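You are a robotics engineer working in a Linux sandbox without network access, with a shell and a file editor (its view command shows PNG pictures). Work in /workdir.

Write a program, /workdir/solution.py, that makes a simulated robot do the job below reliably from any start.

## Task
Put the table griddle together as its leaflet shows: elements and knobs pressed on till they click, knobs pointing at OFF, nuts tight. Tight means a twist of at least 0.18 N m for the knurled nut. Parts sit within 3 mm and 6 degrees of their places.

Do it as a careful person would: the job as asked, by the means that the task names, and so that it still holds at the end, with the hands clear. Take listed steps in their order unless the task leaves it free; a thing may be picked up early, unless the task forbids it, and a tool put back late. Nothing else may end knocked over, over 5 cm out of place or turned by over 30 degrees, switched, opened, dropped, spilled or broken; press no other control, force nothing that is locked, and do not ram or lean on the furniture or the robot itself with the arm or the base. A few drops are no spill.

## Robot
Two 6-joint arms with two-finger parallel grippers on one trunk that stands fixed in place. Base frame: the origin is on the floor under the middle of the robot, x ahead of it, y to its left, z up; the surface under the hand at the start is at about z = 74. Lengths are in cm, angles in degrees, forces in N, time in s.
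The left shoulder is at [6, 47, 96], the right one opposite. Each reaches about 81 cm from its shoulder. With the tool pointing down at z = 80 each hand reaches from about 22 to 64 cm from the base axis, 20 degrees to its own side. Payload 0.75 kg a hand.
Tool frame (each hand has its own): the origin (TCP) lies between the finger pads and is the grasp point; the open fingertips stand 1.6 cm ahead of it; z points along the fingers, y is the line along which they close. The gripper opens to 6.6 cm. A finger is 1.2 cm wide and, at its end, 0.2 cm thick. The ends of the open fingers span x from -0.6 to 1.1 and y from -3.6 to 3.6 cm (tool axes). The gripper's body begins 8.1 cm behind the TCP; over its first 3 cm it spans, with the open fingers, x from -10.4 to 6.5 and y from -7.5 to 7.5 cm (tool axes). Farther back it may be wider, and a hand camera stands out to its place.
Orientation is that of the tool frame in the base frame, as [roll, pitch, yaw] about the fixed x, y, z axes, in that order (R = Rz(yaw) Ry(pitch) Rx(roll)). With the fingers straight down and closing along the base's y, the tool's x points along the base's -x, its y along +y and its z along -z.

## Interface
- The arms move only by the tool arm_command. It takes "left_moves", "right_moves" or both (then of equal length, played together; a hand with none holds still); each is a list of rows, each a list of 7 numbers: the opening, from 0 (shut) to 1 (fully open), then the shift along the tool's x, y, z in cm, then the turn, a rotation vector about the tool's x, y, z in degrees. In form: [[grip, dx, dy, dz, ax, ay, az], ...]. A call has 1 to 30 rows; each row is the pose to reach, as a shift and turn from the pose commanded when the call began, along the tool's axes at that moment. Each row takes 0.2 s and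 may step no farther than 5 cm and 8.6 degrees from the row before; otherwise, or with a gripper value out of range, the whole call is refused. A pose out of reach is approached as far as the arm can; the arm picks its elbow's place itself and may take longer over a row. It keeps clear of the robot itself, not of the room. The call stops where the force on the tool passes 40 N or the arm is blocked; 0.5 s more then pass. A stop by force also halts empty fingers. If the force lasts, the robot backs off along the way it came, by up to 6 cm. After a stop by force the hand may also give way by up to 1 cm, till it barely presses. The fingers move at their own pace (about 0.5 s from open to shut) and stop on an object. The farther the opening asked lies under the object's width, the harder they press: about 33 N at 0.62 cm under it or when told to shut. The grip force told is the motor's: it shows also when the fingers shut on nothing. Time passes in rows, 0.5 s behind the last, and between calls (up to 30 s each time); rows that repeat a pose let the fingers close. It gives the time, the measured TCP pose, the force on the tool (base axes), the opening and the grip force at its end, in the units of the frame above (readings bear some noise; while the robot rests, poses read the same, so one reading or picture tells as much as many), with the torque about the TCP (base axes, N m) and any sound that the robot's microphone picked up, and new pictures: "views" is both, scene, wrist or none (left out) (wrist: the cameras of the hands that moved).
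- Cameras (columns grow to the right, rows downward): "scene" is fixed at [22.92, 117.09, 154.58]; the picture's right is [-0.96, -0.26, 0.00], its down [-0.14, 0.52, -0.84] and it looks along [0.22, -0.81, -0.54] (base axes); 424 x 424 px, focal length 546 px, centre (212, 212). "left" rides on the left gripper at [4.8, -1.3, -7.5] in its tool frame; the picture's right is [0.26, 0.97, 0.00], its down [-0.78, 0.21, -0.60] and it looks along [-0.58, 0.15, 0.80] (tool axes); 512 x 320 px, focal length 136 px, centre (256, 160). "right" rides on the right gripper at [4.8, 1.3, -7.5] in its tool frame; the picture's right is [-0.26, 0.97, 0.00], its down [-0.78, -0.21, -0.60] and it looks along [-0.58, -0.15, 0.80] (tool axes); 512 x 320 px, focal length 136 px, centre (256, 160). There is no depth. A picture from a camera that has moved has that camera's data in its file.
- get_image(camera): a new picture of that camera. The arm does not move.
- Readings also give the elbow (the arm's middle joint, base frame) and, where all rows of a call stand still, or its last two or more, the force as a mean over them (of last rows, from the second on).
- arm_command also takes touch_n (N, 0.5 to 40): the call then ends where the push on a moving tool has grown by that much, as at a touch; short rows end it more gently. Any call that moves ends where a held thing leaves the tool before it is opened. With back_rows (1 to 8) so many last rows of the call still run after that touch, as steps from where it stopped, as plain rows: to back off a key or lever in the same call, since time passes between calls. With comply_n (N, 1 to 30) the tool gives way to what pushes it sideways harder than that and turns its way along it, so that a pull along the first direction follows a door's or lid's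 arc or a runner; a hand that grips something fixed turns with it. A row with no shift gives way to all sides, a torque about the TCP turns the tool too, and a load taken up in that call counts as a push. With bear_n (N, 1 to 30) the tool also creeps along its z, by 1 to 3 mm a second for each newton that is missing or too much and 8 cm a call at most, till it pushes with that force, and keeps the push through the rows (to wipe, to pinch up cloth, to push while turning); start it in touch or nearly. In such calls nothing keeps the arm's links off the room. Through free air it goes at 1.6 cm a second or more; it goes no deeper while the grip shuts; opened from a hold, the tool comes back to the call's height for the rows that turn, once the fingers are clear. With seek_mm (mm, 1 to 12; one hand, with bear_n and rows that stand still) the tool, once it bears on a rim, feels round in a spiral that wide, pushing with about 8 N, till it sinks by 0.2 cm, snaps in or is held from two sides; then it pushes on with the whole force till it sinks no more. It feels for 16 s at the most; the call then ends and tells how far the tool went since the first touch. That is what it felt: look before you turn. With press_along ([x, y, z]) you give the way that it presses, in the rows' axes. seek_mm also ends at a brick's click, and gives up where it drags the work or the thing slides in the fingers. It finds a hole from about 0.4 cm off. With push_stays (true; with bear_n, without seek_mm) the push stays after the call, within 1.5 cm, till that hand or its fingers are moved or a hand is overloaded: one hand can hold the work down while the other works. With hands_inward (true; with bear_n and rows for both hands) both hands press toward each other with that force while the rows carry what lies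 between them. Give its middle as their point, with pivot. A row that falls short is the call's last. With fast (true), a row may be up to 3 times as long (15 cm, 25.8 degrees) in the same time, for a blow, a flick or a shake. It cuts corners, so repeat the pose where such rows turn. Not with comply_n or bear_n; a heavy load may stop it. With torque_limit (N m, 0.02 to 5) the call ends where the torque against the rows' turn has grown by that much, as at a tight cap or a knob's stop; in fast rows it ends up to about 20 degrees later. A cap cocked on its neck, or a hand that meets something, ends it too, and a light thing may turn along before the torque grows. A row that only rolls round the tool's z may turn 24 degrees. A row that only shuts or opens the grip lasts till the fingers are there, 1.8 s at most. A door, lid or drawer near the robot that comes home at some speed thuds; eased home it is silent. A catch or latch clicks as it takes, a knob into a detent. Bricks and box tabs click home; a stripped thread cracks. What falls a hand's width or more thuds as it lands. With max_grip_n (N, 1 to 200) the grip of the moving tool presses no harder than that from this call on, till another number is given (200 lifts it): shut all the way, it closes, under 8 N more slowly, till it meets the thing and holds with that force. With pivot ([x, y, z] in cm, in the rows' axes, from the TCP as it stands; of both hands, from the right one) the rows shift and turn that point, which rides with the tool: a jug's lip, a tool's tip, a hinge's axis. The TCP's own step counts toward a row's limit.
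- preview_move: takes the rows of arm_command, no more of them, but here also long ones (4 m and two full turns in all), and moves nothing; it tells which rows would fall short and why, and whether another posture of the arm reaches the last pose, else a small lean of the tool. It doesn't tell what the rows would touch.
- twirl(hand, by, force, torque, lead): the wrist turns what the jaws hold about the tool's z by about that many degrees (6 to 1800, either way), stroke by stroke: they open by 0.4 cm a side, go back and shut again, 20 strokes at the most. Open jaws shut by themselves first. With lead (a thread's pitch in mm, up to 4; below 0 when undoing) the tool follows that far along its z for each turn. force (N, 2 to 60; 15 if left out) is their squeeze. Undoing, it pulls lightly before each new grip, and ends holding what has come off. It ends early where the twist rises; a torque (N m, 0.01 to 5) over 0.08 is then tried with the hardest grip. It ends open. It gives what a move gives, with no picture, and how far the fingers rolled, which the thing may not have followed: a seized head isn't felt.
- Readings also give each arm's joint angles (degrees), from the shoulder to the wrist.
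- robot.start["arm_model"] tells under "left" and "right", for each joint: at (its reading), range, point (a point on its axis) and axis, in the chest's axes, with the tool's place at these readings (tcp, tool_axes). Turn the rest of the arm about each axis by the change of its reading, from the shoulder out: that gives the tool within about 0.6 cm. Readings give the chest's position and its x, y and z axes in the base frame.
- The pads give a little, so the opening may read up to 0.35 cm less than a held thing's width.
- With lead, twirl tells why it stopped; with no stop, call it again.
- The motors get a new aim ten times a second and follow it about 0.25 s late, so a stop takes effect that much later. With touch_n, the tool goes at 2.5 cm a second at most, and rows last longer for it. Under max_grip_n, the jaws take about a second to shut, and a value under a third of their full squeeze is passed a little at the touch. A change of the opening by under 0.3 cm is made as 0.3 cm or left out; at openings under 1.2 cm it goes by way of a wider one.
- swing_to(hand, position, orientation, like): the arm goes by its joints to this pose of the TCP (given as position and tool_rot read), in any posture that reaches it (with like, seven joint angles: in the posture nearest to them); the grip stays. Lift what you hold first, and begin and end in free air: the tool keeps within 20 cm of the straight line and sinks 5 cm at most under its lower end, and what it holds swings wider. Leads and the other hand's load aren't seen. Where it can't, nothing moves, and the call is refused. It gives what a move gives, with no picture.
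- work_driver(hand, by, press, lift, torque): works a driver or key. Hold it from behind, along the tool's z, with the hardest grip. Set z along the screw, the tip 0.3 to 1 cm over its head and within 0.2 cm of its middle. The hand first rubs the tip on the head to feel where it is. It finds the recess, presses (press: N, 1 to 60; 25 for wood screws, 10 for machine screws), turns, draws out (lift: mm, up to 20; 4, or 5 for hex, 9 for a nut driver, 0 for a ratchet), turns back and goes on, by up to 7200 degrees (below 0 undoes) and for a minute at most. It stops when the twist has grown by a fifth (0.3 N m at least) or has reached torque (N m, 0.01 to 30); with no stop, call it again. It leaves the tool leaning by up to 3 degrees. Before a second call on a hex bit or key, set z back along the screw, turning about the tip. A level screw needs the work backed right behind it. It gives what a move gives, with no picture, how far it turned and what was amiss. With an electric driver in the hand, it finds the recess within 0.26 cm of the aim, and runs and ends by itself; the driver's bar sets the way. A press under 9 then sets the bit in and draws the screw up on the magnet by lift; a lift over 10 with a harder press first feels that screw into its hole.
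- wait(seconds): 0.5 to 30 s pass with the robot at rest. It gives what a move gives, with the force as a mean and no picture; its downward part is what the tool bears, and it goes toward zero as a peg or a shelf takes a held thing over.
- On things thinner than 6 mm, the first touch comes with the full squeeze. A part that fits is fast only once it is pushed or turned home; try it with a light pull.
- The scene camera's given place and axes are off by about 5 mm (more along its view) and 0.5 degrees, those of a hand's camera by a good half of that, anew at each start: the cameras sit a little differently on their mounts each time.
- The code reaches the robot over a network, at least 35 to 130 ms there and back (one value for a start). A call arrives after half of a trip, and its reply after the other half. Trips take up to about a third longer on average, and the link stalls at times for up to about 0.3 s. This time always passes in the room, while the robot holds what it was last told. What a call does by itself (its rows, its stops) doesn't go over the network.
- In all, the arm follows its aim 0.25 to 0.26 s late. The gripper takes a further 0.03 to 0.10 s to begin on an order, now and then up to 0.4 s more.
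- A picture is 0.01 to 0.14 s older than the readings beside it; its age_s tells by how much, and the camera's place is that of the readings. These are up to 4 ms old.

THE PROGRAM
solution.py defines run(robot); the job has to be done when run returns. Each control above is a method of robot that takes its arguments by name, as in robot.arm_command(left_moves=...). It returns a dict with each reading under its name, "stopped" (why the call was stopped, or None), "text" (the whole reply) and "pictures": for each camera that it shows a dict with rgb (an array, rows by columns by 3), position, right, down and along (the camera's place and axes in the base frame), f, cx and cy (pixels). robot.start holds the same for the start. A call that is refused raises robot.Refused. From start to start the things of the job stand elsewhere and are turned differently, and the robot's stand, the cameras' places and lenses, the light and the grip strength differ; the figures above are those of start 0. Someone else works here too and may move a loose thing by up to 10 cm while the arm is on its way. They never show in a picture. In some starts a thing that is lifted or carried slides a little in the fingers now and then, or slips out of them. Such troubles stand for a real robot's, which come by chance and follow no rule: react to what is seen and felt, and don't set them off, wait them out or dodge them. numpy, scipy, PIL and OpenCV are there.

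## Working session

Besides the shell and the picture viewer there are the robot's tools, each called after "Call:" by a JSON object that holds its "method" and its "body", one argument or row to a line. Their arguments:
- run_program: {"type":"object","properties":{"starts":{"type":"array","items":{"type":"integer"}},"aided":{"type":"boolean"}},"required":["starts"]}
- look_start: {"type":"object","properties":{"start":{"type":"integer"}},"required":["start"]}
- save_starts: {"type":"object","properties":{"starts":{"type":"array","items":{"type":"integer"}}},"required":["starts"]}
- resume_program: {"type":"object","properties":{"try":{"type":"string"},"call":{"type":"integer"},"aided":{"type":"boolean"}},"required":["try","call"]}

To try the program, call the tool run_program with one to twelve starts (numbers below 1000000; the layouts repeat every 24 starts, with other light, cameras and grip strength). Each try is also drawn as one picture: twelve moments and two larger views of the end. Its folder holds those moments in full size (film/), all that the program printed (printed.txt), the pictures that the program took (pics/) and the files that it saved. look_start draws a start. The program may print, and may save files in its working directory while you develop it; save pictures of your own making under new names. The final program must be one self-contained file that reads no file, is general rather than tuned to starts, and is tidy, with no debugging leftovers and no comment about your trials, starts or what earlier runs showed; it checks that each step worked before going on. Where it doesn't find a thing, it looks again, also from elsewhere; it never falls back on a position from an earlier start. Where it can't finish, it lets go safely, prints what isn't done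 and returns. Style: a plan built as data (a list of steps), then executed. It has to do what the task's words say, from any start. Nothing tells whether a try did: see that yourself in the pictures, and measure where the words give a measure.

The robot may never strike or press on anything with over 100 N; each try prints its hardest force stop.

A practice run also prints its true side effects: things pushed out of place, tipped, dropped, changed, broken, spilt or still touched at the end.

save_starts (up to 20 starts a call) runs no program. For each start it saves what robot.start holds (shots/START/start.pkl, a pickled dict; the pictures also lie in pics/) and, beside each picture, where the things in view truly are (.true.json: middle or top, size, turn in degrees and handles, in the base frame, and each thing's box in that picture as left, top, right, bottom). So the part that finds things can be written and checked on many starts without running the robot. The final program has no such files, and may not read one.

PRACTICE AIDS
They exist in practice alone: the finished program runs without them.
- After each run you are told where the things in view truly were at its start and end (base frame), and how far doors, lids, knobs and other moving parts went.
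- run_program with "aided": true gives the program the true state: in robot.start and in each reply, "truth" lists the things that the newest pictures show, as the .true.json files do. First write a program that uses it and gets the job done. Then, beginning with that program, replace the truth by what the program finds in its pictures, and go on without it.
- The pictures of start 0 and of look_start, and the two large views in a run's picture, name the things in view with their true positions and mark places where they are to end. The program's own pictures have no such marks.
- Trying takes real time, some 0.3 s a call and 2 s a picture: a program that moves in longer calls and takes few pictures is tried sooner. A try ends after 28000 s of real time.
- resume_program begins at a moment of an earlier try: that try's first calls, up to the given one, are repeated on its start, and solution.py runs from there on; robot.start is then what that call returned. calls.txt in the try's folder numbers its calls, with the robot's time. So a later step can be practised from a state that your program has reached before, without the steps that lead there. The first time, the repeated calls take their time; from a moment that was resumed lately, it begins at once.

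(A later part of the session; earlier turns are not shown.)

```bash
cd /workdir/dev/src && cat d_vision.py e_kinematics.py
```

```text
# --------------------------------------------------------------------------------------
# Vision: fitting shapes to the edges in a picture.
# --------------------------------------------------------------------------------------

DIRECTIONS = 16
EDGE_LEVEL = 4.0


def sample(image, pixels):
    """Bilinear samples at pixel positions of shape (rows, columns, 2)."""
    return cv2.remap(image, (pixels - 0.5).astype(np.float32), None, cv2.INTER_LINEAR,
                     borderMode=cv2.BORDER_REPLICATE)


def restored(rgb):
    """A picture brought to a standard brightness and, as far as it goes, sharpness."""
    grey = rgb.mean(axis=2)
    soft = cv2.GaussianBlur(grey, (0, 0), 1.5)
    slope, soft_slope = (np.hypot(*np.gradient(image)) + 1e-3 for image in (grey, soft))
    edges = cv2.Canny(soft.astype(np.uint8), 20, 40) > 0
    if edges.sum() < 100:
        return rgb
    edges &= soft_slope >= np.percentile(soft_slope[edges], 75)
    variance = 1.5 ** 2 / max(np.median(slope[edges] / soft_slope[edges]) ** 2 - 1, 1.0)
    passed = np.exp(-2 * np.pi ** 2 * max(variance - 0.5, 0) * np.fft.fftfreq(15) ** 2)
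    passed = np.outer(passed, passed)
    kernel = np.fft.fftshift(np.fft.ifft2(passed / (passed ** 2 + 0.03)).real)
    gain = np.clip(150 / np.percentile(grey, 75), 0.9, 1.8)
    return np.maximum(cv2.filter2D(rgb, -1, gain * kernel / kernel.sum()), 0)


class Picture:
    """A camera picture, with its camera's pose as read and maps of its edges."""

    def __init__(self, data):
        self.rgb = restored(np.asarray(data["rgb"], np.float32))
        self.focal, self.centre = float(data["f"]), np.array([data["cx"], data["cy"]], float)
        self.size = np.array(self.rgb.shape[1::-1])
        self.pose = shift(*data["position"])
        axes = np.array([data["right"], data["down"], data["along"]]).T
        self.pose[:3, :3] = Rotation.from_matrix(axes).as_matrix()
        self.covered = np.zeros(self.rgb.shape[:2], bool)
        self.maps = {}

    def project(self, points):
        """Pixel positions of points in the camera's frame."""
        return points[..., :2] / np.maximum(points[..., 2:], 0.1) * self.focal + self.centre

    def rays(self, pixels):
        plane = (np.asarray(pixels, float) - self.centre) / self.focal
        return np.concatenate([plane, np.ones_like(plane[..., :1])], axis=-1)

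    def shows(self, pixels, border=3):
        inside = ((pixels > border) & (pixels < self.size - border)).all(axis=-1)
        index = np.clip(pixels, 0, self.size - 1).astype(int)
        return inside & ~self.covered[index[..., 1], index[..., 0]]

    def thin_edges(self):
        """Rows, columns, strengths (0 to 1) and gradient directions of the edge pixels."""
        if "thin" not in self.maps:
            smooth = cv2.GaussianBlur(self.rgb, (0, 0), 0.6)
            dx, dy = (cv2.Sobel(smooth, cv2.CV_32F, *order).astype(np.int16)
                      for order in ((1, 0), (0, 1)))
            rows, cols = np.nonzero((cv2.Canny(dx, dy, 14, 20, L2gradient=True) > 0)
                                    & ~self.covered)
            dx, dy = dx[rows, cols] / 8, dy[rows, cols] / 8
            pick = np.arange(len(rows)), np.argmax(dx * dx + dy * dy, axis=1)
            size = np.hypot(dx[pick], dy[pick]) - 1.2
            self.maps["thin"] = rows, cols, size / (size + EDGE_LEVEL), np.arctan2(dy, dx)[pick]
        return self.maps["thin"]

    def forget(self):
        """Frees the memory that the edge maps take."""
        self.maps = {key: value for key, value in self.maps.items() if key == "thin"}

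    def edge_map(self, cell):
        """Edge strength by direction, first signed and then unsigned, in square cells."""
        if cell not in self.maps:
            rows, cols, strength, angle = self.thin_edges()
            width, height = -(-self.size // cell)
            nearest = np.round(angle / (2 * np.pi) * DIRECTIONS).astype(int)
            stack = np.zeros((DIRECTIONS * 3 // 2, height, width), np.float32)
            for way in (nearest - 1, nearest, nearest + 1):
                match = np.cos(angle - way * 2 * np.pi / DIRECTIONS) ** 8
                np.add.at(stack, (way % DIRECTIONS, rows // cell, cols // cell),
                          strength * match * 2.5 / cell)
            for way in range(DIRECTIONS):
                stack[way] = np.minimum(cv2.GaussianBlur(stack[way], (5, 5), 1.0), 0.9)
            half = DIRECTIONS // 2
            stack[DIRECTIONS:] = np.maximum(stack[:half], stack[half:DIRECTIONS])
            stack = (stack * 255).astype(np.uint8)
            unknown = self.covered[::cell, ::cell].copy()
            unknown[[0, -1]] = unknown[:, [0, -1]] = True
            stack[:, unknown] = 50
            self.maps[cell] = stack
        return self.maps[cell]


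class Outline:
    """The edges of a shape as a picture should show them, at a pose in the camera's frame."""

    def __init__(self, picture, shape, pose, others=(), tone=None, border=3):
        self.picture = picture
        seen = shape.seen_from(inverse(pose)[:3, 3], shape.tone if tone is None else tone)
        ahead = carry(pose, seen[0])
        keep = (ahead[:, 2] > 1.5) & picture.shows(picture.project(ahead), border)
        for other, other_pose in others:
            back = inverse(other_pose)
            keep[keep] = ~other.hides(back[:3, 3], carry(back, ahead[keep]), 0.12)
        self.share = seen[3][keep].sum() / max(seen[3].sum(), 1e-9)
        self.points, self.tangents, self.tones, self.weights = (a[keep] for a in seen)
        self.place(pose)

    def place(self, pose):
        """Sets pixels, their normals and how they move with a twist in the shape's frame."""
        rot, ahead = pose[:3, :3], carry(pose, self.points)
        depth = np.maximum(ahead[:, 2], 0.5)[:, None, None]
        slope = (rot[:2] - ahead[:, :2, None] / depth * rot[2]) * self.picture.focal / depth
        along = unit(np.einsum("nij,nj->ni", slope, self.tangents))
        self.pixels = self.picture.project(ahead)
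        self.normals = np.c_[along[:, 1], -along[:, 0]]
        self.motion = np.concatenate([slope, np.cross(self.points[:, None], slope) * RAD], axis=2)

    def channels(self):
        angle = np.arctan2(self.normals[:, 1], self.normals[:, 0]) + np.pi * (self.tones < 0)
        way = np.round(angle / (2 * np.pi) * DIRECTIONS).astype(np.int32) % DIRECTIONS
        return np.where(self.tones == EITHER, DIRECTIONS + way % (DIRECTIONS // 2), way)

    def scores(self, twists, cell, most=220):
        """How well the outline lies on edges after each of many small twists."""
        pick = np.linspace(0, len(self.points) - 1, min(most, len(self.points))).astype(int)
        stack = self.picture.edge_map(cell)
        index = self.channels()[pick]
        for axis in (1, 0):
            length = stack.shape[2 - axis]
            place = twists.astype(np.float32) @ (self.motion[pick, axis].T / cell).astype(np.float32)
            place += (self.pixels[pick, axis] / cell).astype(np.float32)
            index = index * length + np.clip(place, 0, length - 1).astype(np.int32)
        weights = self.weights[pick] / self.weights[pick].sum() / 255
        return np.einsum("ij,j->i", stack.ravel().take(index), weights.astype(np.float32))

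    def nearest_edges(self, width):
        """For each sample, the offset in pixels to the best edge near it, and its strength."""
        steps = np.arange(-np.ceil(2 * width) - 1.5, np.ceil(2 * width) + 1.6, 0.5)
        line = self.pixels[:, None] + steps[:, None] * self.normals[:, None]
        aside = (self.normals[:, ::-1] * (0.9, -0.9))[:, None]
        profile = sum(sample(self.picture.rgb, line + k * aside) for k in (-1, 0, 1)) / 3
        slope = profile[:, 2:] - profile[:, :-2]
        tones = self.tones[:, None, None].astype(np.float32)
        slope = np.where(tones == EITHER, slope, np.maximum(slope * tones, 0))
        size = np.sqrt(np.einsum("ijk,ijk->ij", slope, slope) / 3)
        before, peak, after = size[:, :-2], size[:, 1:-1], size[:, 2:]
        real = (peak >= before) & (peak > after) & (peak > 0.3 * size.max(axis=1)[:, None])
        offsets = steps[2:-2] + 0.25 * (before - after) / np.minimum(before + after - 2 * peak, -1e-6)
        strength = np.maximum(peak - 1.2, 0) * real
        strength = strength / (strength + EDGE_LEVEL) * np.exp(-0.5 * (offsets / width) ** 2)
        pick = np.arange(len(size)), strength.argmax(axis=1)
        return np.where(strength[pick] > 0, offsets[pick], 0), strength[pick]


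@dataclass
class Fit:
    """A shape's pose in the camera's frame, and how well the picture bears it out."""
    pose: np.ndarray
    covariance: np.ndarray
    quality: float = 0.0
    share: float = 0.0
    count: int = 0
    surprise: float = 0.0
    information: np.ndarray = None


def search(outline, covariance, rng, count=1500):
    """Twists within the covariance that lay the outline on edges, the best first."""
    root = np.linalg.cholesky(covariance + 1e-9 * np.eye(6))
    motion = outline.motion.reshape(-1, 6) @ root
    gain, axes = np.linalg.eigh(motion.T @ motion / len(outline.points))
    gain, root = np.sqrt(np.maximum(gain, 1e-6)), root @ axes
    cells = [cell for cell in (4, 4, 2, 2, 1) if cell == 1 or gain[-1] > 1.2 * cell] + [1]
    guesses = rng.normal(size=(2 * count, 6)) * np.clip(gain / cells[0], 0.4, 1.2)
    guesses[0] = 0
    for cell in cells:
        scores = outline.scores(guesses @ root.T, cell) - 0.004 * (guesses ** 2).sum(axis=1)
        ranked = guesses[np.argsort(-scores)[:250]]
        _, first = np.unique(np.round(ranked * gain / (2.0 * cell)) @ 31.0 ** np.arange(6),
                             return_index=True)
        best = ranked[np.sort(first)[:30]]
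        noise = rng.normal(size=(count, 6)) * np.minimum(0.5 * cell / gain, 0.6)
        guesses = np.vstack([best, best[(rng.random(count) ** 2 * len(best)).astype(int)] + noise])
    chosen = [best[0]]
    for guess in best[1:12]:
        if min(norm((guess - other) * gain) for other in chosen) > 2.0:
            chosen.append(guess)
    return np.array(chosen[:3]) @ root.T


def refine(outline, pose, expected, covariance, widths=(1.6, 1.2, 0.9, 0.7, 0.7)):
    """Least squares on the nearest edges, held to the expected pose by its covariance."""
    if len(outline.points) < 8:
        return Fit(expected, covariance)
    prior = np.linalg.inv(covariance + 1e-9 * np.eye(6))
    noise = 0.4 ** 2 * (1 + len(outline.points) / 60)
    for width in widths:
        outline.place(pose)
        offsets, strength = outline.nearest_edges(width)
        slope = np.einsum("ni,nij->nj", outline.normals, outline.motion)
        weighted = slope.T * (strength * outline.weights / noise)
        information = weighted @ slope
        away = to_twist(inverse(expected) @ pose)
        step = np.linalg.solve(information + prior, weighted @ offsets - prior @ away)
        pose = pose @ from_twist(step)
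    return Fit(pose, np.linalg.inv(information + prior),
               float(np.average(strength, weights=outline.weights)), outline.share,
               len(offsets), float(np.sqrt(away @ prior @ away)), information)


def locate(picture, shape, expected, covariance, others=(), tone=None):
    """Fits a shape near its expected pose. Others are (shape, pose) pairs that may hide it."""
    outline = Outline(picture, shape, expected, others, tone)
    if len(outline.points) < 8:
        return Fit(expected, covariance)
    fits = []
    for twist in search(outline, covariance, np.random.default_rng(0)):
        pose = expected @ from_twist(twist)
        fits.append(refine(Outline(picture, shape, pose, others, tone), pose, expected, covariance))
    return max(fits, key=lambda fit: fit.quality - 0.003 * fit.surprise ** 2)


def tint(picture, shape, pose):
    """How much brighter, redder and less blue a thing is than what lies around it."""
    if shape.cylinders:
        x, y, radius, z0, z1 = shape.cylinders[0]
        low, high = np.array([x - radius, y - radius, z0]), np.array([x + radius, y + radius, z1])
    else:
        low, high = shape.boxes[0]
    parts = np.array(list(itertools.product((0.3, 0.43, 0.57, 0.7), (0.3, 0.5, 0.7), (0.9,))))
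    inner = picture.project(carry(pose, low + parts * (high - low)))
    outer = cv2.convexHull(picture.project(carry(pose, shape.samples[:, :3])).astype(np.float32))[:, 0]
    outer = outer + 5 * unit(outer - inner.mean(axis=0))
    colours = [np.median(sample(picture.rgb, pixels[None, picture.shows(pixels)])[0], axis=0)
               if picture.shows(pixels).any() else np.zeros(3) for pixels in (inner, outer)]
    red, green, blue = np.log((colours[0] + 8) / (colours[1] + 8))
    return np.array([green, red - green, green - blue])


class TopView:
    """The edges in some pictures, laid onto level planes over the table, to search for things."""

    def __init__(self, pictures, cell=0.4, low=(14, -66), high=(100, 66)):
        self.pictures, self.cell, self.low = pictures, cell, np.array(low, float)
        axes = [np.arange(a, b, cell) for a, b in zip(low, high)]
        self.grid = np.stack(np.meshgrid(*axes, [TABLE], indexing="ij"), axis=-1)[:, :, 0]
        self.layers = {}

    @staticmethod
    def sharpness(picture, points):
        """A weight that grows with the pixels that a level patch takes up."""
        ahead = carry(inverse(picture.pose), points)
        density = picture.focal ** 2 * (picture.pose[2, 3] - points[..., 2]) / ahead[..., 2] ** 3
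        pixels = picture.project(ahead)
        return np.clip(density, 0, 60) ** 2 * (picture.shows(pixels) & (ahead[..., 2] > 1))

    def layer(self, height):
        """Edge strength by the way along the edge, first bright side left, then either side."""
        if height not in self.layers:
            size = self.grid.shape[:2]
            stack = np.zeros((DIRECTIONS * 3 // 2, *size), np.float32)
            total = sum(self.sharpness(p, self.grid[::2, ::2] + height * UP) for p in self.pictures)
            total = cv2.resize(total.astype(np.float32), size[::-1]) + 1
            for picture in self.pictures:
                rows, cols, strength, angle = picture.thin_edges()
                pixels = np.c_[cols, rows] + 0.5
                rays = picture.rays([pixels, pixels + np.c_[-np.sin(angle), np.cos(angle)]])
                rays = rays @ picture.pose[:3, :3].T
                drop = TABLE + height - picture.pose[2, 3]
                points, ends = picture.pose[:3, 3] + rays * drop / np.minimum(rays[..., 2:], -0.01)
                cells = np.round((points[:, :2] - self.low) / self.cell).astype(int)
                keep = ((cells >= 0) & (cells < size)).all(axis=1)
                along = (ends - points)[keep]
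                amount = (strength[keep] * self.sharpness(picture, points[keep])
                          * np.linalg.norm(along, axis=1) * 2.5 / self.cell)
                angle = np.arctan2(along[:, 1], along[:, 0])
                nearest = np.round(angle / (2 * np.pi) * DIRECTIONS).astype(int)
                for way in (nearest - 1, nearest, nearest + 1):
                    match = np.cos(angle - way * 2 * np.pi / DIRECTIONS) ** 8
                    np.add.at(stack, (way % DIRECTIONS, *cells[keep].T), amount * match)
            for way in range(DIRECTIONS):
                stack[way] = np.minimum(cv2.GaussianBlur(stack[way], (5, 5), 1.0) / total, 0.9)
            half = DIRECTIONS // 2
            stack[DIRECTIONS:] = np.maximum(stack[:half], stack[half:DIRECTIONS])
            for plane in stack:
                plane -= np.minimum(0.8 * cv2.blur(plane, (11, 11)), plane)
            self.layers[height] = (stack * 255).astype(np.uint8)
        return self.layers[height]

    def scores(self, shape, posture, most=70):
        """How well a shape, turned and raised by the posture, matches at each cell."""
        eye = carry(inverse(posture), 1e3 * UP)
        points, tangents, tones, weights = shape.seen_from(eye, shape.tone)
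        points, tangents = carry(posture, points), tangents @ posture[:3, :3].T
        weights = np.cumsum(weights * (np.abs(tangents[:, 2]) < 0.5))
        size, total = self.grid.shape[:2], np.zeros(self.grid.shape[:2], np.uint16)
        for k in np.searchsorted(weights, (np.arange(most) + 0.5) / most * weights[-1]):
            angle = np.arctan2(tangents[k, 1], tangents[k, 0]) + np.pi * (tones[k] < 0)
            way = round(angle / (2 * np.pi) * DIRECTIONS) % DIRECTIONS
            way = DIRECTIONS + way % (DIRECTIONS // 2) if tones[k] == EITHER else way
            steps = np.round(points[k, :2] / self.cell).astype(int)
            source, target = (tuple(slice(max(s, 0), max(n + min(s, 0), 0))
                                    for s, n in zip(sign * steps, size)) for sign in (1, -1))
            total[target] += self.layer(round(points[k, 2] / 0.65) * 0.65)[way][source]
        return total / (255 * most)

    def guesses(self, shape, span, posture=np.eye(4)):
        """Likely poses of a shape that is turned by half the span at most, the best first."""
        radius = np.linalg.norm(carry(posture, shape.samples[:, :3])[:, :2], axis=1).max()
        turns = int(span * RAD * radius / (1.8 * self.cell)) + 1
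        yaws = (np.arange(turns) - turns // 2) * span / turns
        scores = np.array([self.scores(shape, turn(z=yaw) @ posture) for yaw in yaws], np.float32)
        best, choice = scores.max(axis=0), scores.argmax(axis=0)
        peaks = np.argwhere((best == cv2.dilate(best, np.ones((7, 7)))) & (best > 0.08))
        for cell in sorted(map(tuple, peaks), key=lambda cell: -best[cell]):
            yield flat_pose(*self.grid[cell], yaws[choice[cell]]) @ posture, best[cell]
# --------------------------------------------------------------------------------------
# Kinematics. The joints are waist, shoulder, elbow, forearm roll, wrist and hand roll.
# --------------------------------------------------------------------------------------

HANDS = ("left", "right")
SHOULDERS = {"left": np.array([6.0, 47.0, 96.0]), "right": np.array([6.0, -47.0, 96.0])}
UPPER_ARM, FOREARM, HAND_LENGTH = np.array([5.955, 0.0, 30.0]), 30.0, 19.975
LINKS = np.array([0 * UP, 0 * UP, UPPER_ARM, FOREARM * UP, 0 * UP, HAND_LENGTH * UP])
AXES = (2, 1, 1, 2, 1, 2)
JOINT_LOW = np.array([-120.0, -60.0, 22.0, -100.0, 8.0, -172.0])
JOINT_HIGH = np.array([120.0, 69.3, 150.0, 100.0, 122.0, 172.0])


def joint_frames(hand, joints):
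    """The frames of the six joints; the last is that of the tool."""
    frames, pose = [], shift(*SHOULDERS[hand])
    for link, axis, angle in zip(LINKS, AXES, joints):
        pose = pose @ from_twist(np.r_[link, np.eye(3)[axis] * angle])
        frames.append(pose)
    return frames


def tool_pose(hand, joints):
    return joint_frames(hand, joints)[-1]


def jacobian(hand, joints):
    """The tool's twist, in its own frame, for one degree of each joint."""
    frames = joint_frames(hand, joints)
    back = inverse(frames[-1])
    return np.array([adjoint(back @ frame)[:, 3 + axis] for frame, axis in zip(frames, AXES)]).T


def joints_for(hand, poses):
    """Joint angles, elbow up, for one tool pose or many. Too far off, the arm is straight."""
    wrist = poses[..., :3, 3] - HAND_LENGTH * poses[..., :3, 2] - SHOULDERS[hand]
    x, y, z = np.moveaxis(wrist, -1, 0)
    upper, crook = norm(UPPER_ARM), np.arctan2(UPPER_ARM[0], UPPER_ARM[2])
    span = np.clip(np.linalg.norm(wrist, axis=-1), 1.0, upper + FOREARM - 1e-6)
    waist = np.arctan2(y, x)
    shoulder = (np.arctan2(np.hypot(x, y), z) - crook
                - np.arccos((upper ** 2 + span ** 2 - FOREARM ** 2) / (2 * upper * span)))
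    elbow = crook + np.arccos((span ** 2 - upper ** 2 - FOREARM ** 2) / (2 * upper * FOREARM))
    forearm = Rotation.from_euler("ZY", np.stack([waist, shoulder + elbow], axis=-1)).as_matrix()
    rest = np.swapaxes(forearm, -1, -2) @ poses[..., :3, :3]
    return np.stack([waist, shoulder, elbow, np.arctan2(rest[..., 1, 2], rest[..., 0, 2]),
                     np.arccos(np.clip(rest[..., 2, 2], -1, 1)),
                     np.arctan2(rest[..., 2, 1], -rest[..., 2, 0])], axis=-1) / RAD


def joint_margin(joints):
    """How many degrees the joints stay inside their working ranges."""
    return np.minimum(joints - JOINT_LOW, JOINT_HIGH - joints).min(axis=-1)


@dataclass
class Calibration:
    """What an arm's joint readings are off by, and where its camera sits on the tool."""
    hand: str
    mount: np.ndarray
    offsets: np.ndarray = field(default_factory=lambda: np.zeros(6))

    def camera(self, joints):
        return tool_pose(self.hand, joints + self.offsets) @ self.mount


def calibrate(calibrations, sightings, landmarks):
    """Fits joint offsets and the poses of landmarks on the table to what the cameras saw.

    A sighting is (hand, joint readings, landmark number, fit). Returns each one's misfit.
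    """
    size = 12 + 3 * len(landmarks)
    prior = np.r_[np.tile([2.0, 1.0, 1.0, 4.0, 2.0, 3.0], 2) ** -2, np.full(size - 12, 1e-6)]
    wobble = spread(0.05, 0.05, 0.05, 0.2, 0.2, 0.2)
    for tolerance in (50, 20, 8, 4, 3, 3):
        normal, pull, misfits = np.diag(prior), np.zeros(size), []
        pull[:12] = -prior[:12] * np.concatenate([calibrations[hand].offsets for hand in HANDS])
        for hand, joints, number, fit in sightings:
            known, column = calibrations[hand], 6 * HANDS.index(hand)
            error = to_twist(inverse(known.camera(joints)) @ landmarks[number] @ inverse(fit.pose))
            slope = np.zeros((6, size))
            slope[:, column:column + 6] = (adjoint(inverse(known.mount))
                                           @ jacobian(hand, joints + known.offsets))
            slope[:, 12 + 3 * number:15 + 3 * number] = -adjoint(fit.pose)[:, [0, 1, 5]]
            unsure = np.linalg.inv(fit.information + 1e-3 * np.eye(6))
            weight = np.linalg.inv(moved_spread(fit.pose, unsure) + wobble)
            misfits.append(np.sqrt(error @ weight @ error))
            weight /= 1 + (misfits[-1] / tolerance) ** 4
            normal += slope.T @ weight @ slope
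            pull += slope.T @ weight @ error
        step = np.linalg.solve(normal, pull)
        for hand, change in zip(HANDS, step[:12].reshape(2, 6)):
            calibrations[hand].offsets = calibrations[hand].offsets + change
        for number, (x, y, yaw) in enumerate(step[12:].reshape(-1, 3)):
            landmarks[number] = landmarks[number] @ flat_pose(x, y, 0, yaw)
    return np.array(misfits)
```

```bash
cd /workdir/dev/src && cat f_arm.py g_kinds.py h_world.py
```

```text
# --------------------------------------------------------------------------------------
# The arms. Poses are where the tool truly is; aims are the joint angles it is told.
# --------------------------------------------------------------------------------------

ROW_CM, ROW_DEGREES, ROWS_PER_CALL = 4.8, 8.3, 30
STIFFNESS = np.array([75.0, 460.0, 395.0, 135.0, 65.0, 18.0])  # N cm for each degree

# Friction leaves each joint about this far from its aim after it moved up or down its range.
LAGS = np.array([(-0.13, 0.4, 0.2, -0.12, -0.16, -0.13), (0.13, 1.9, 0.7, 0.17, 0.36, 0.13)])
RUN_UP = np.array([0.3, 0.0, 0.6, 0.4, 0.3, 0.4])


class Trouble(Exception):
    """A step did not work out as planned."""


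class Arm:
    def __init__(self, robot, hand):
        self.robot, self.hand = robot, hand
        self.side = 1 if hand == "left" else -1
        self.lags = LAGS.copy()
        self.opening = OPEN
        self.load, self.held = None, None
        self.read(robot.start)
        self.aim, self.aim_known = self.joints, False
        picture = Picture(robot.start["pictures"][hand])
        self.known = Calibration(hand, inverse(tool_pose(hand, self.joints)) @ picture.pose)

    def read(self, reply):
        pose = shift(*reply[self.hand + "_position"])
        pose[:3, :3] = Rotation.from_euler("xyz", reply[self.hand + "_tool_rot"], True).as_matrix()
        self.joints = joints_for(self.hand, pose)
        self.width = reply[self.hand + "_grip_width"]
        self.text = reply["text"]
        self.force = np.array(reply[self.hand + "_contact_force"])  #D

    @property
    def pose(self):
        return tool_pose(self.hand, self.joints + self.known.offsets)

    def joints_at(self, poses):
        return joints_for(self.hand, poses) - self.known.offsets

    def margin(self, poses):
        return joint_margin(self.joints_at(poses))

    def picture(self, masked=True):
        picture = Picture(self.robot.get_image(camera=self.hand)["pictures"][self.hand])
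        picture.hand, picture.joints = self.hand, self.joints
        picture.pose = self.known.camera(self.joints)
        if masked:
            picture.covered = finger_mask(picture, self.known.mount, self.width)
        picture.n = self.robot._n  #D
        return picture

    def fix_aim(self):
        """Rows count from the last aim, which a stop changes. In free air, this sets it anew."""
        if not self.aim_known:
            pose = tool_pose(self.hand, self.aim)
            like = np.insert(self.aim * (-self.side, 1, 1, -self.side, 1, -self.side), 2, 0)
            angles = Rotation.from_matrix(pose[:3, :3]).as_euler("xyz", degrees=True)
            self.read(self.robot.swing_to(hand=self.hand, position=pose[:3, 3].tolist(),
                                          orientation=angles.tolist(), like=like.tolist()))
            self.aim_known = True

    def line(self, start, end, speed):
        """Joint readings, a row apart, that take the tool straight from one to another."""
        first, last = tool_pose(self.hand, start), tool_pose(self.hand, end)
        swing = norm((jacobian(self.hand, (start + end) / 2) @ (end - start))[3:])
        rows = int(max(norm((last - first)[:3, 3]) / (0.2 * speed), swing / 7.5)) + 1
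        steps = np.r_[0.4, np.ones(rows - 1), 0.5, 0.15] if rows > 2 else np.ones(rows)
        path = []
        for part in np.cumsum(steps) / steps.sum():
            between = start + part * (end - start)
            pose = tool_pose(self.hand, between)
            pose[:3, 3] = (first + part * (last - first))[:3, 3]
            joints = between + wrap(joints_for(self.hand, pose) - between)
            path.append(np.clip(joints, JOINT_LOW, JOINT_HIGH))
        return path

    def aims_for(self, path, least=0.02):
        """The aims that draw the joints along a path in spite of their friction."""
        aims, aim, reached = [], self.aim, self.joints
        for joints in path:
            moves = np.abs(joints - reached) > least
            aim = np.where(moves, joints - np.where(joints > reached, *self.lags), aim)
            reached = np.where(moves, joints, reached)
            aims.append(aim)
        return aims

    def track(self, *poses, speed=20.0):
        """The aims that go straight from pose to pose through free air."""
        path = [self.joints]
        for pose in poses:
            path += self.line(path[-1], self.joints_at(pose), speed)
        return self.aims_for(path[1:] + path[-1:])

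    def move(self, *poses, speed=20.0, opening=None):
        self.play(self.track(*poses, speed=speed), opening)

    def play(self, aims, opening=None):
        if opening is not None:
            self.opening = min(opening, OPEN)
        play_together({self: aims})

    def grip(self, opening):
        self.play([self.aim] * 2, opening)

    def slopes(self, point):
        """How a point of the tool shifts, and the tool turns, for one degree of each joint."""
        slopes = adjoint(shift(*-point)) @ jacobian(self.hand, self.joints + self.known.offsets)
        return np.kron(np.eye(2), self.pose[:3, :3]) @ slopes

    def error(self, pose, point):
        """The shift of a point of the tool, and the turn, that would take it to a pose."""
        now = self.pose
        return np.r_[carry(pose, point) - carry(now, point), to_twist(pose @ inverse(now))[3:]]

    def strain(self, force, point=BITE):
        """How far the aims must lie beyond the joints to put a force on a point of the tool."""
        return self.slopes(point)[:3].T @ force / RAD / STIFFNESS

    def downward(self, point):
        """The joint steps that lower a point of the tool by one cm while the elbow rests."""
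        slopes = self.slopes(point) * np.c_[[1, 1, 1, 0.02, 0.02, 0.1]] * (1, 1, 0, 1, 1, 1)
        return -np.linalg.pinv(slopes, 1e-5)[:, 2]

    def approach(self, pose, point=BITE, clear=0.0, beyond=0.0):
        """Comes down on a pose precisely: every joint takes a run-up and slows down.

        Over the last clear cm the way is straight down. Beyond is for feeling what lies there.
        """
        goal, down = self.joints_at(pose), self.downward(point)
        ways = np.where(down < -0.02, -1, 1)
        path = [self.joints - down * max(clear + 0.6 + self.error(pose, point)[2], 0)]
        for left in (1, 1, 0.65, 0.4, 0.2, 0.07, 0):
            path.append(goal - down * (clear + 0.7 * left) - ways * RUN_UP * left)
        for left in np.linspace(1, 0, int(np.ceil((clear + beyond) / 0.22)) + 1)[1:]:
            path.append(goal + down * (beyond - (clear + beyond) * left ** 1.4))
        self.play(self.aims_for(path, 0.0))
        if not beyond:
            slot = (ways < 0) * 1, range(6)
            self.lags[slot] += 0.35 * np.clip(self.joints - self.aim - self.lags[slot], -0.6, 0.6)
        note(3, "approach", self.error(pose, point), "lag", self.joints - self.aim, "F", self.force)  #D

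    def ramp(self, steps, rows):
        """Moves the aims on by some steps, evenly."""
        self.play(list(np.linspace(self.aim, self.aim + steps, rows + 1)[1:]))


def play_together(tracks):
    """Sends aims for one arm or both. Rows too long for one step are split."""
    arms, rows = list(tracks), [np.array([arm.aim for arm in tracks])]
    for row in range(max(map(len, tracks.values()))):
        aims = [track[min(row, len(track) - 1)] for track in tracks.values()]
        steps = [to_twist(inverse(tool_pose(arm.hand, old)) @ tool_pose(arm.hand, new))
                 for arm, old, new in zip(arms, rows[-1], aims)]
        parts = int(max(max(norm(s[:3]) / ROW_CM, norm(s[3:]) / ROW_DEGREES) for s in steps)) + 1
        rows += list(np.linspace(rows[-1], aims, parts + 1)[1:])
    for first in range(1, len(rows), ROWS_PER_CALL):
        batch, moves = np.array(rows[first:first + ROWS_PER_CALL]), {}
        for arm, aims in zip(arms, np.swapaxes(batch, 0, 1)):
            back, grip = inverse(tool_pose(arm.hand, arm.aim)), arm.opening / OPEN
            moves[arm.hand + "_moves"] = [
                np.r_[grip, to_twist(back @ tool_pose(arm.hand, aim))].tolist() for aim in aims]
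        reply = arms[0].robot.arm_command(**moves)
        for arm, aim in zip(arms, batch[-1]):
            arm.read(reply)
            arm.aim = arm.joints if reply["stopped"] else aim
            arm.aim_known &= not reply["stopped"]
        if reply["stopped"]:
            raise Trouble(f"the arm stopped ({reply['stopped']})")
# --------------------------------------------------------------------------------------
# The kinds of things: how each is recognised, gripped and fitted.
# --------------------------------------------------------------------------------------

ANY = (-9, 9)


@dataclass
class Grip:
    """The tool's pose in a thing's frame. A skewed grip turns the thing square as it closes."""
    pose: np.ndarray
    width: float
    cost: float = 0.0
    skew: float = 0.0

    def square(self):
        point = carry(self.pose, BITE)
        return Grip(flat_pose(*point, -self.skew) @ shift(*-point) @ self.pose, self.width)

    @property
    def opening(self):
        angle = abs(self.skew) * RAD
        return min(self.width / np.cos(angle) + 2.2 * np.tan(angle) + 1.3, OPEN)


@dataclass(eq=False)
class Kind:
    shape: Shape
    period: float = 360.0       # the turn after which it looks the same; 0 if it is round
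    sure: float = 0.55          # a fit of this quality leaves no doubt
    tints: tuple = (ANY,) * 3   # the ranges of its tint
    bites: tuple = ()           # x, y, height of the fingertips, yaw, width, cost
    lean: float = 48.0          # how far the tool may lean in a grip
    entry: float = 0.0          # how far above its seat it first meets the base
    play: float = 0.08          # how far off it may be and still go in
    drop: float = 0.0           # how far above its seat the fingers have to let go
    fixing: str = "lay"         # lay, click or screw

    def yaws(self):
        return np.arange(0, 360, self.period or 20)

    def grips(self, skews=(0,)):
        grips, tips = [], np.array([(-0.4, 0, TIP), (0.9, 0, TIP)])
        for (x, y, height, yaw, width, cost), side, lean, skew in itertools.product(
                self.bites, (0, 180) if self.period else self.yaws(),
                np.arange(-self.lean, self.lean + 1, 6), skews if self.period else (0,)):
            bite = BITE * (0.2 if self.fixing == "screw" else 1, 1, 1)
            pose = flat_pose(x, y, 0, yaw + side + skew) @ turn(y=lean) @ DOWN @ shift(*-bite)
            pose = raised(pose, height - carry(pose, tips)[:, 2].min())
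            grips.append(Grip(pose, width, cost + (lean / 24) ** 2 + abs(skew) / 6, skew))
        return grips


def rest_shape():
    shape = slab_shape(3.5, 0.7, 1.17, step=0.2)
    shape.samples[shape.samples[:, 2] > 1.16, 7] = BRIGHT
    return shape


def plate_kind(ribbed):
    return Kind(plate_shape(ribbed), 360, 0.58, ((-9, -0.1), ANY, ANY),
                [(0, -5.69, 0.95, 0, 0.6, 0)], 36, DECK - LEDGE)


def guard_kind(half):
    return Kind(guard_shape(half), 180, 0.5, lean=36, entry=0.9, play=0.06,
                bites=[(x, 0, 4.6, 0, 0.27, abs(x) / 4) for x in (0, -3, 3)])


KINDS = {
    "base": Kind(base_shape()),
    "leaflet": Kind(leaflet_shape()),
    "rack": Kind(rack_shape(), 360, 0.47),
    "flat plate": plate_kind(False),
    "ribbed plate": plate_kind(True),
    "heating element": Kind(element_shape(), 360, 0.62, ((-9, 0), ANY, ANY),
                            [(0, 0.1, 0.45, 90, 3.6, 0)], 42, 0.65, 0.06, fixing="click"),
    "side handle": Kind(slab_shape(1.7, 4.8, 1.4, DARK, (-3.2, 0, 3.2)), 180, 0.56,
                        ((-9, -0.2), (0.12, 9), ANY),
                        [(0, y, 0.75, 90, 3.4, abs(y)) for y in (0, -2.5, 2.5)], 48, 2.5, 0.06, 0.7),
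    "grease cup": Kind(cup_shape(), 180, 0.56, ((-9, -0.2), ANY, ANY),
                       [(0, 0, 1.75, 0, 3.4, 0), (0, 0, 1.75, 90, 5.2, 0.5)], 42, 1.4),
    "pin block": Kind(slab_shape(1.38, 3.2, 2.1, EITHER, (-2, 2), DARK), 180, 0.6,
                      ((-0.4, 0.5), (0.1, 9), (0.15, 9)),
                      [(0, y, 0.9, 90, 2.76, abs(y) / 2) for y in (0, -1.5, 1.5)]),
    "ceramic rest": Kind(rest_shape(), 180, 0.6, ((0.12, 9), (-0.12, 0.12), (-0.15, 0.15)),
                         [(x, 0, 0.45, 0, 1.4, abs(x) / 2) for x in (0, -2, 2)], 48, 0.25, 0.15),
    "knob": Kind(knob_shape(), 360, 0.53, ((-9, -0.3), ANY, ANY),
                 [(0, 0, 1.2, 90, 0.9, 0), (0, 0, 1.2, 0, 3.13, 0.7)], 42, 0.9, 0.06, fixing="click"),
    "lock pin": Kind(pin_shape(), 0, 0.54, (ANY, ANY, (0.2, 9)),
                     [(0, 0, 1.95, 0, 1.56, 0)], 48, 1.85),
    "knurled nut": Kind(nut_shape(), 0, 0.52, (ANY, (-0.2, 0.2), (-0.25, 0.25)),
                        [(0, 0, 0.35, 0, 2.54, 0)], 48, 1.1, 0.06, fixing="screw"),
    "short guard": guard_kind(6.0),
    "long guard": guard_kind(12.5),
}

# What the table holds besides the base and the guards in their rack; one plate is ribbed.
INVENTORY = {"rack": 1, "flat plate": 2, "heating element": 2, "side handle": 2, "grease cup": 1,
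             "pin block": 1, "ceramic rest": 2, "knob": 3, "lock pin": 2, "knurled nut": 2}
# --------------------------------------------------------------------------------------
# What is known about the table and the things on it.
# --------------------------------------------------------------------------------------


@dataclass(eq=False)
class Thing:
    name: str
    pose: np.ndarray
    seat: np.ndarray = None     # its pose in the base's frame, once it is fitted
    home: np.ndarray = None     # where it stood before it was moved out of the way

    @property
    def kind(self):
        return KINDS[self.name]

    def covers(self, points, margin):
        """Whether points lie over the thing's outline, grown by a margin."""
        outline = self.kind.shape.samples[:, :2]
        inside = carry(inverse(self.pose), points)[..., :2]
        return ((inside > outline.min(axis=0) - margin)
                & (inside < outline.max(axis=0) + margin)).all(axis=-1)


class Relief:
    """The height of everything on the table, shrunk or grown sideways by several margins."""
    CELL, LOW, SIZE = 0.25, np.array([0.0, -80.0]), (420, 640)

    def __init__(self, things):
        heights = np.full(self.SIZE, TABLE, np.float32)
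        hulls = [carry(thing.pose, hull) for thing in things for hull in thing.kind.shape.hulls()]
        for hull in sorted(hulls, key=lambda hull: hull[:, 2].max()):
            cells = np.round((hull[:, :2] - self.LOW) / self.CELL)[:, ::-1].astype(np.int32)
            cv2.fillConvexPoly(heights, cv2.convexHull(cells), hull[:, 2].max())
        self.maps = {0: heights}

    def depth(self, poses, points, margin):
        """How far the lowest of some points, carried by each pose, lies under the relief."""
        if margin not in self.maps:
            size = 2 * round(abs(margin) / self.CELL) + 1
            disc = cv2.getStructuringElement(cv2.MORPH_ELLIPSE, (size, size))
            self.maps[margin] = (cv2.dilate if margin > 0 else cv2.erode)(self.maps[0], disc)
        points = points @ np.swapaxes(poses[..., :3, :3], -1, -2) + poses[..., None, :3, 3]
        cells = np.round((points[..., :2] - self.LOW) / self.CELL).astype(int)
        cells = np.clip(cells, 0, np.array(self.SIZE) - 1)
        return (self.maps[margin][cells[..., 0], cells[..., 1]] - points[..., 2]).max(axis=-1)


class World:
    def __init__(self):
        self.things = []
        self.corner = None

    def named(self, name):
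        return [thing for thing in self.things if thing.name == name]

    @property
    def base(self):
        return self.things[0]

    def put(self, thing, pose):
        """Notes where a thing is. What is fitted to the base goes along with it."""
        thing.pose = pose
        for other in self.things:
            if thing is self.base and other.seat is not None:
                other.pose = pose @ other.seat

    def relief(self, *without):
        return Relief([thing for thing in self.things if thing not in without])

    def in_work_area(self, points, margin):
        """Whether points are over the part of the table that belongs to this job."""
        x, y, _ = np.moveaxis(carry(inverse(self.corner), points), -1, 0)
        right = max([rack.pose[1, 3] - 6 for rack in self.named("rack")], default=-99)
        return (x > margin) & (x < 60) & (y < -margin) & (points[..., 1] > right + margin)

    def fit(self, picture, thing, doubt, pose=None):
        """Fits a thing to a picture, near the given pose or where it was last seen."""
        back = inverse(picture.pose)
        others = [(other.kind.shape, back @ other.pose) for other in self.things
                  if other is not thing and other.name != "leaflet"]
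        pose = thing.pose if pose is None else pose
        return locate(picture, thing.kind.shape, back @ pose, doubt, others)

    def judge(self, pictures, thing):
        """Refines a guess in the two pictures that show it best; returns the mean quality."""
        kind = thing.kind
        points = carry(thing.pose, kind.shape.samples[::len(kind.shape.samples) // 30, :3])
        pictures = sorted(pictures, key=lambda p: -np.mean(TopView.sharpness(p, points) ** 0.25))[:2]
        large = thing.name in ("flat plate", "ribbed plate", "rack")
        doubt = spread(0.35, 0.35, 0.1, 0.2, 0.2, 4 if large else 10 if kind.period else 0.1)
        step = 90 if "plate" in thing.name else 180 if thing.name in ("knob", "rack") else 360
        low, high = np.array(kind.tints).T
        tints = [tint(p, kind.shape, inverse(p.pose) @ thing.pose) for p in pictures]
        if not any(((low < value) & (value < high)).all() for value in tints):
            return 0.0
        options = [[self.fit(picture, thing, doubt, thing.pose @ turn(z=yaw)) for picture in pictures]
                   for yaw in range(0, 360, step)]
        fits = max(options, key=lambda fits: sum(fit.quality for fit in fits))
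        best = np.argmax([fit.quality for fit in fits])
        thing.pose = pictures[best].pose @ fits[best].pose
        for picture in pictures:
            picture.forget()
        return np.mean([fit.quality for fit in fits])

    def candidates(self, view, name, count):
        """Things of a kind that a top view shows outside the known ones, with their quality."""
        kind, found = KINDS[name], []
        for pose, _ in itertools.islice(
                view.guesses(kind.shape, 90 if "plate" in name else kind.period), 300):
            sure = [thing for quality, thing in found if quality > kind.sure]
            if len(found) >= (count + 1 if len(sure) >= count else count + 6):
                break
            if self.in_work_area(carry(pose, kind.shape.samples[:, :3]), -0.7).all() and not any(
                    thing.covers(pose[:3, 3], 0.5) for thing in self.things + sure):
                thing = Thing(name, pose)
                quality = self.judge(view.pictures, thing)
                if quality:
                    found.append((quality, thing))
        note(2, "candidates", name, [(round(float(q), 2), *t.pose[:2, 3].round(1).tolist()) for q, t in found])  #D
        return sorted(found, key=lambda entry: -entry[0])


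def ribbing(pictures, plate):
    """How strongly a plate's face is striped at the pitch of the ribs."""
    x, y = np.meshgrid(np.arange(-48, 48) * 1.263 / 12, np.linspace(-3.5, 3.5, 12))
    points = carry(plate.pose, np.stack([x, y, np.full_like(x, 0.66)], axis=-1))
    strength = 0.0
    for picture in sorted(pictures, key=lambda p: -TopView.sharpness(p, points).min())[:3]:
        face = sample(picture.rgb, picture.project(carry(inverse(picture.pose), points)))
        spectrum = np.abs(np.fft.rfft(np.gradient(np.log(face.mean(axis=(0, 2)) + 8))))
        strength += spectrum[8] + spectrum[16]
    return strength
```

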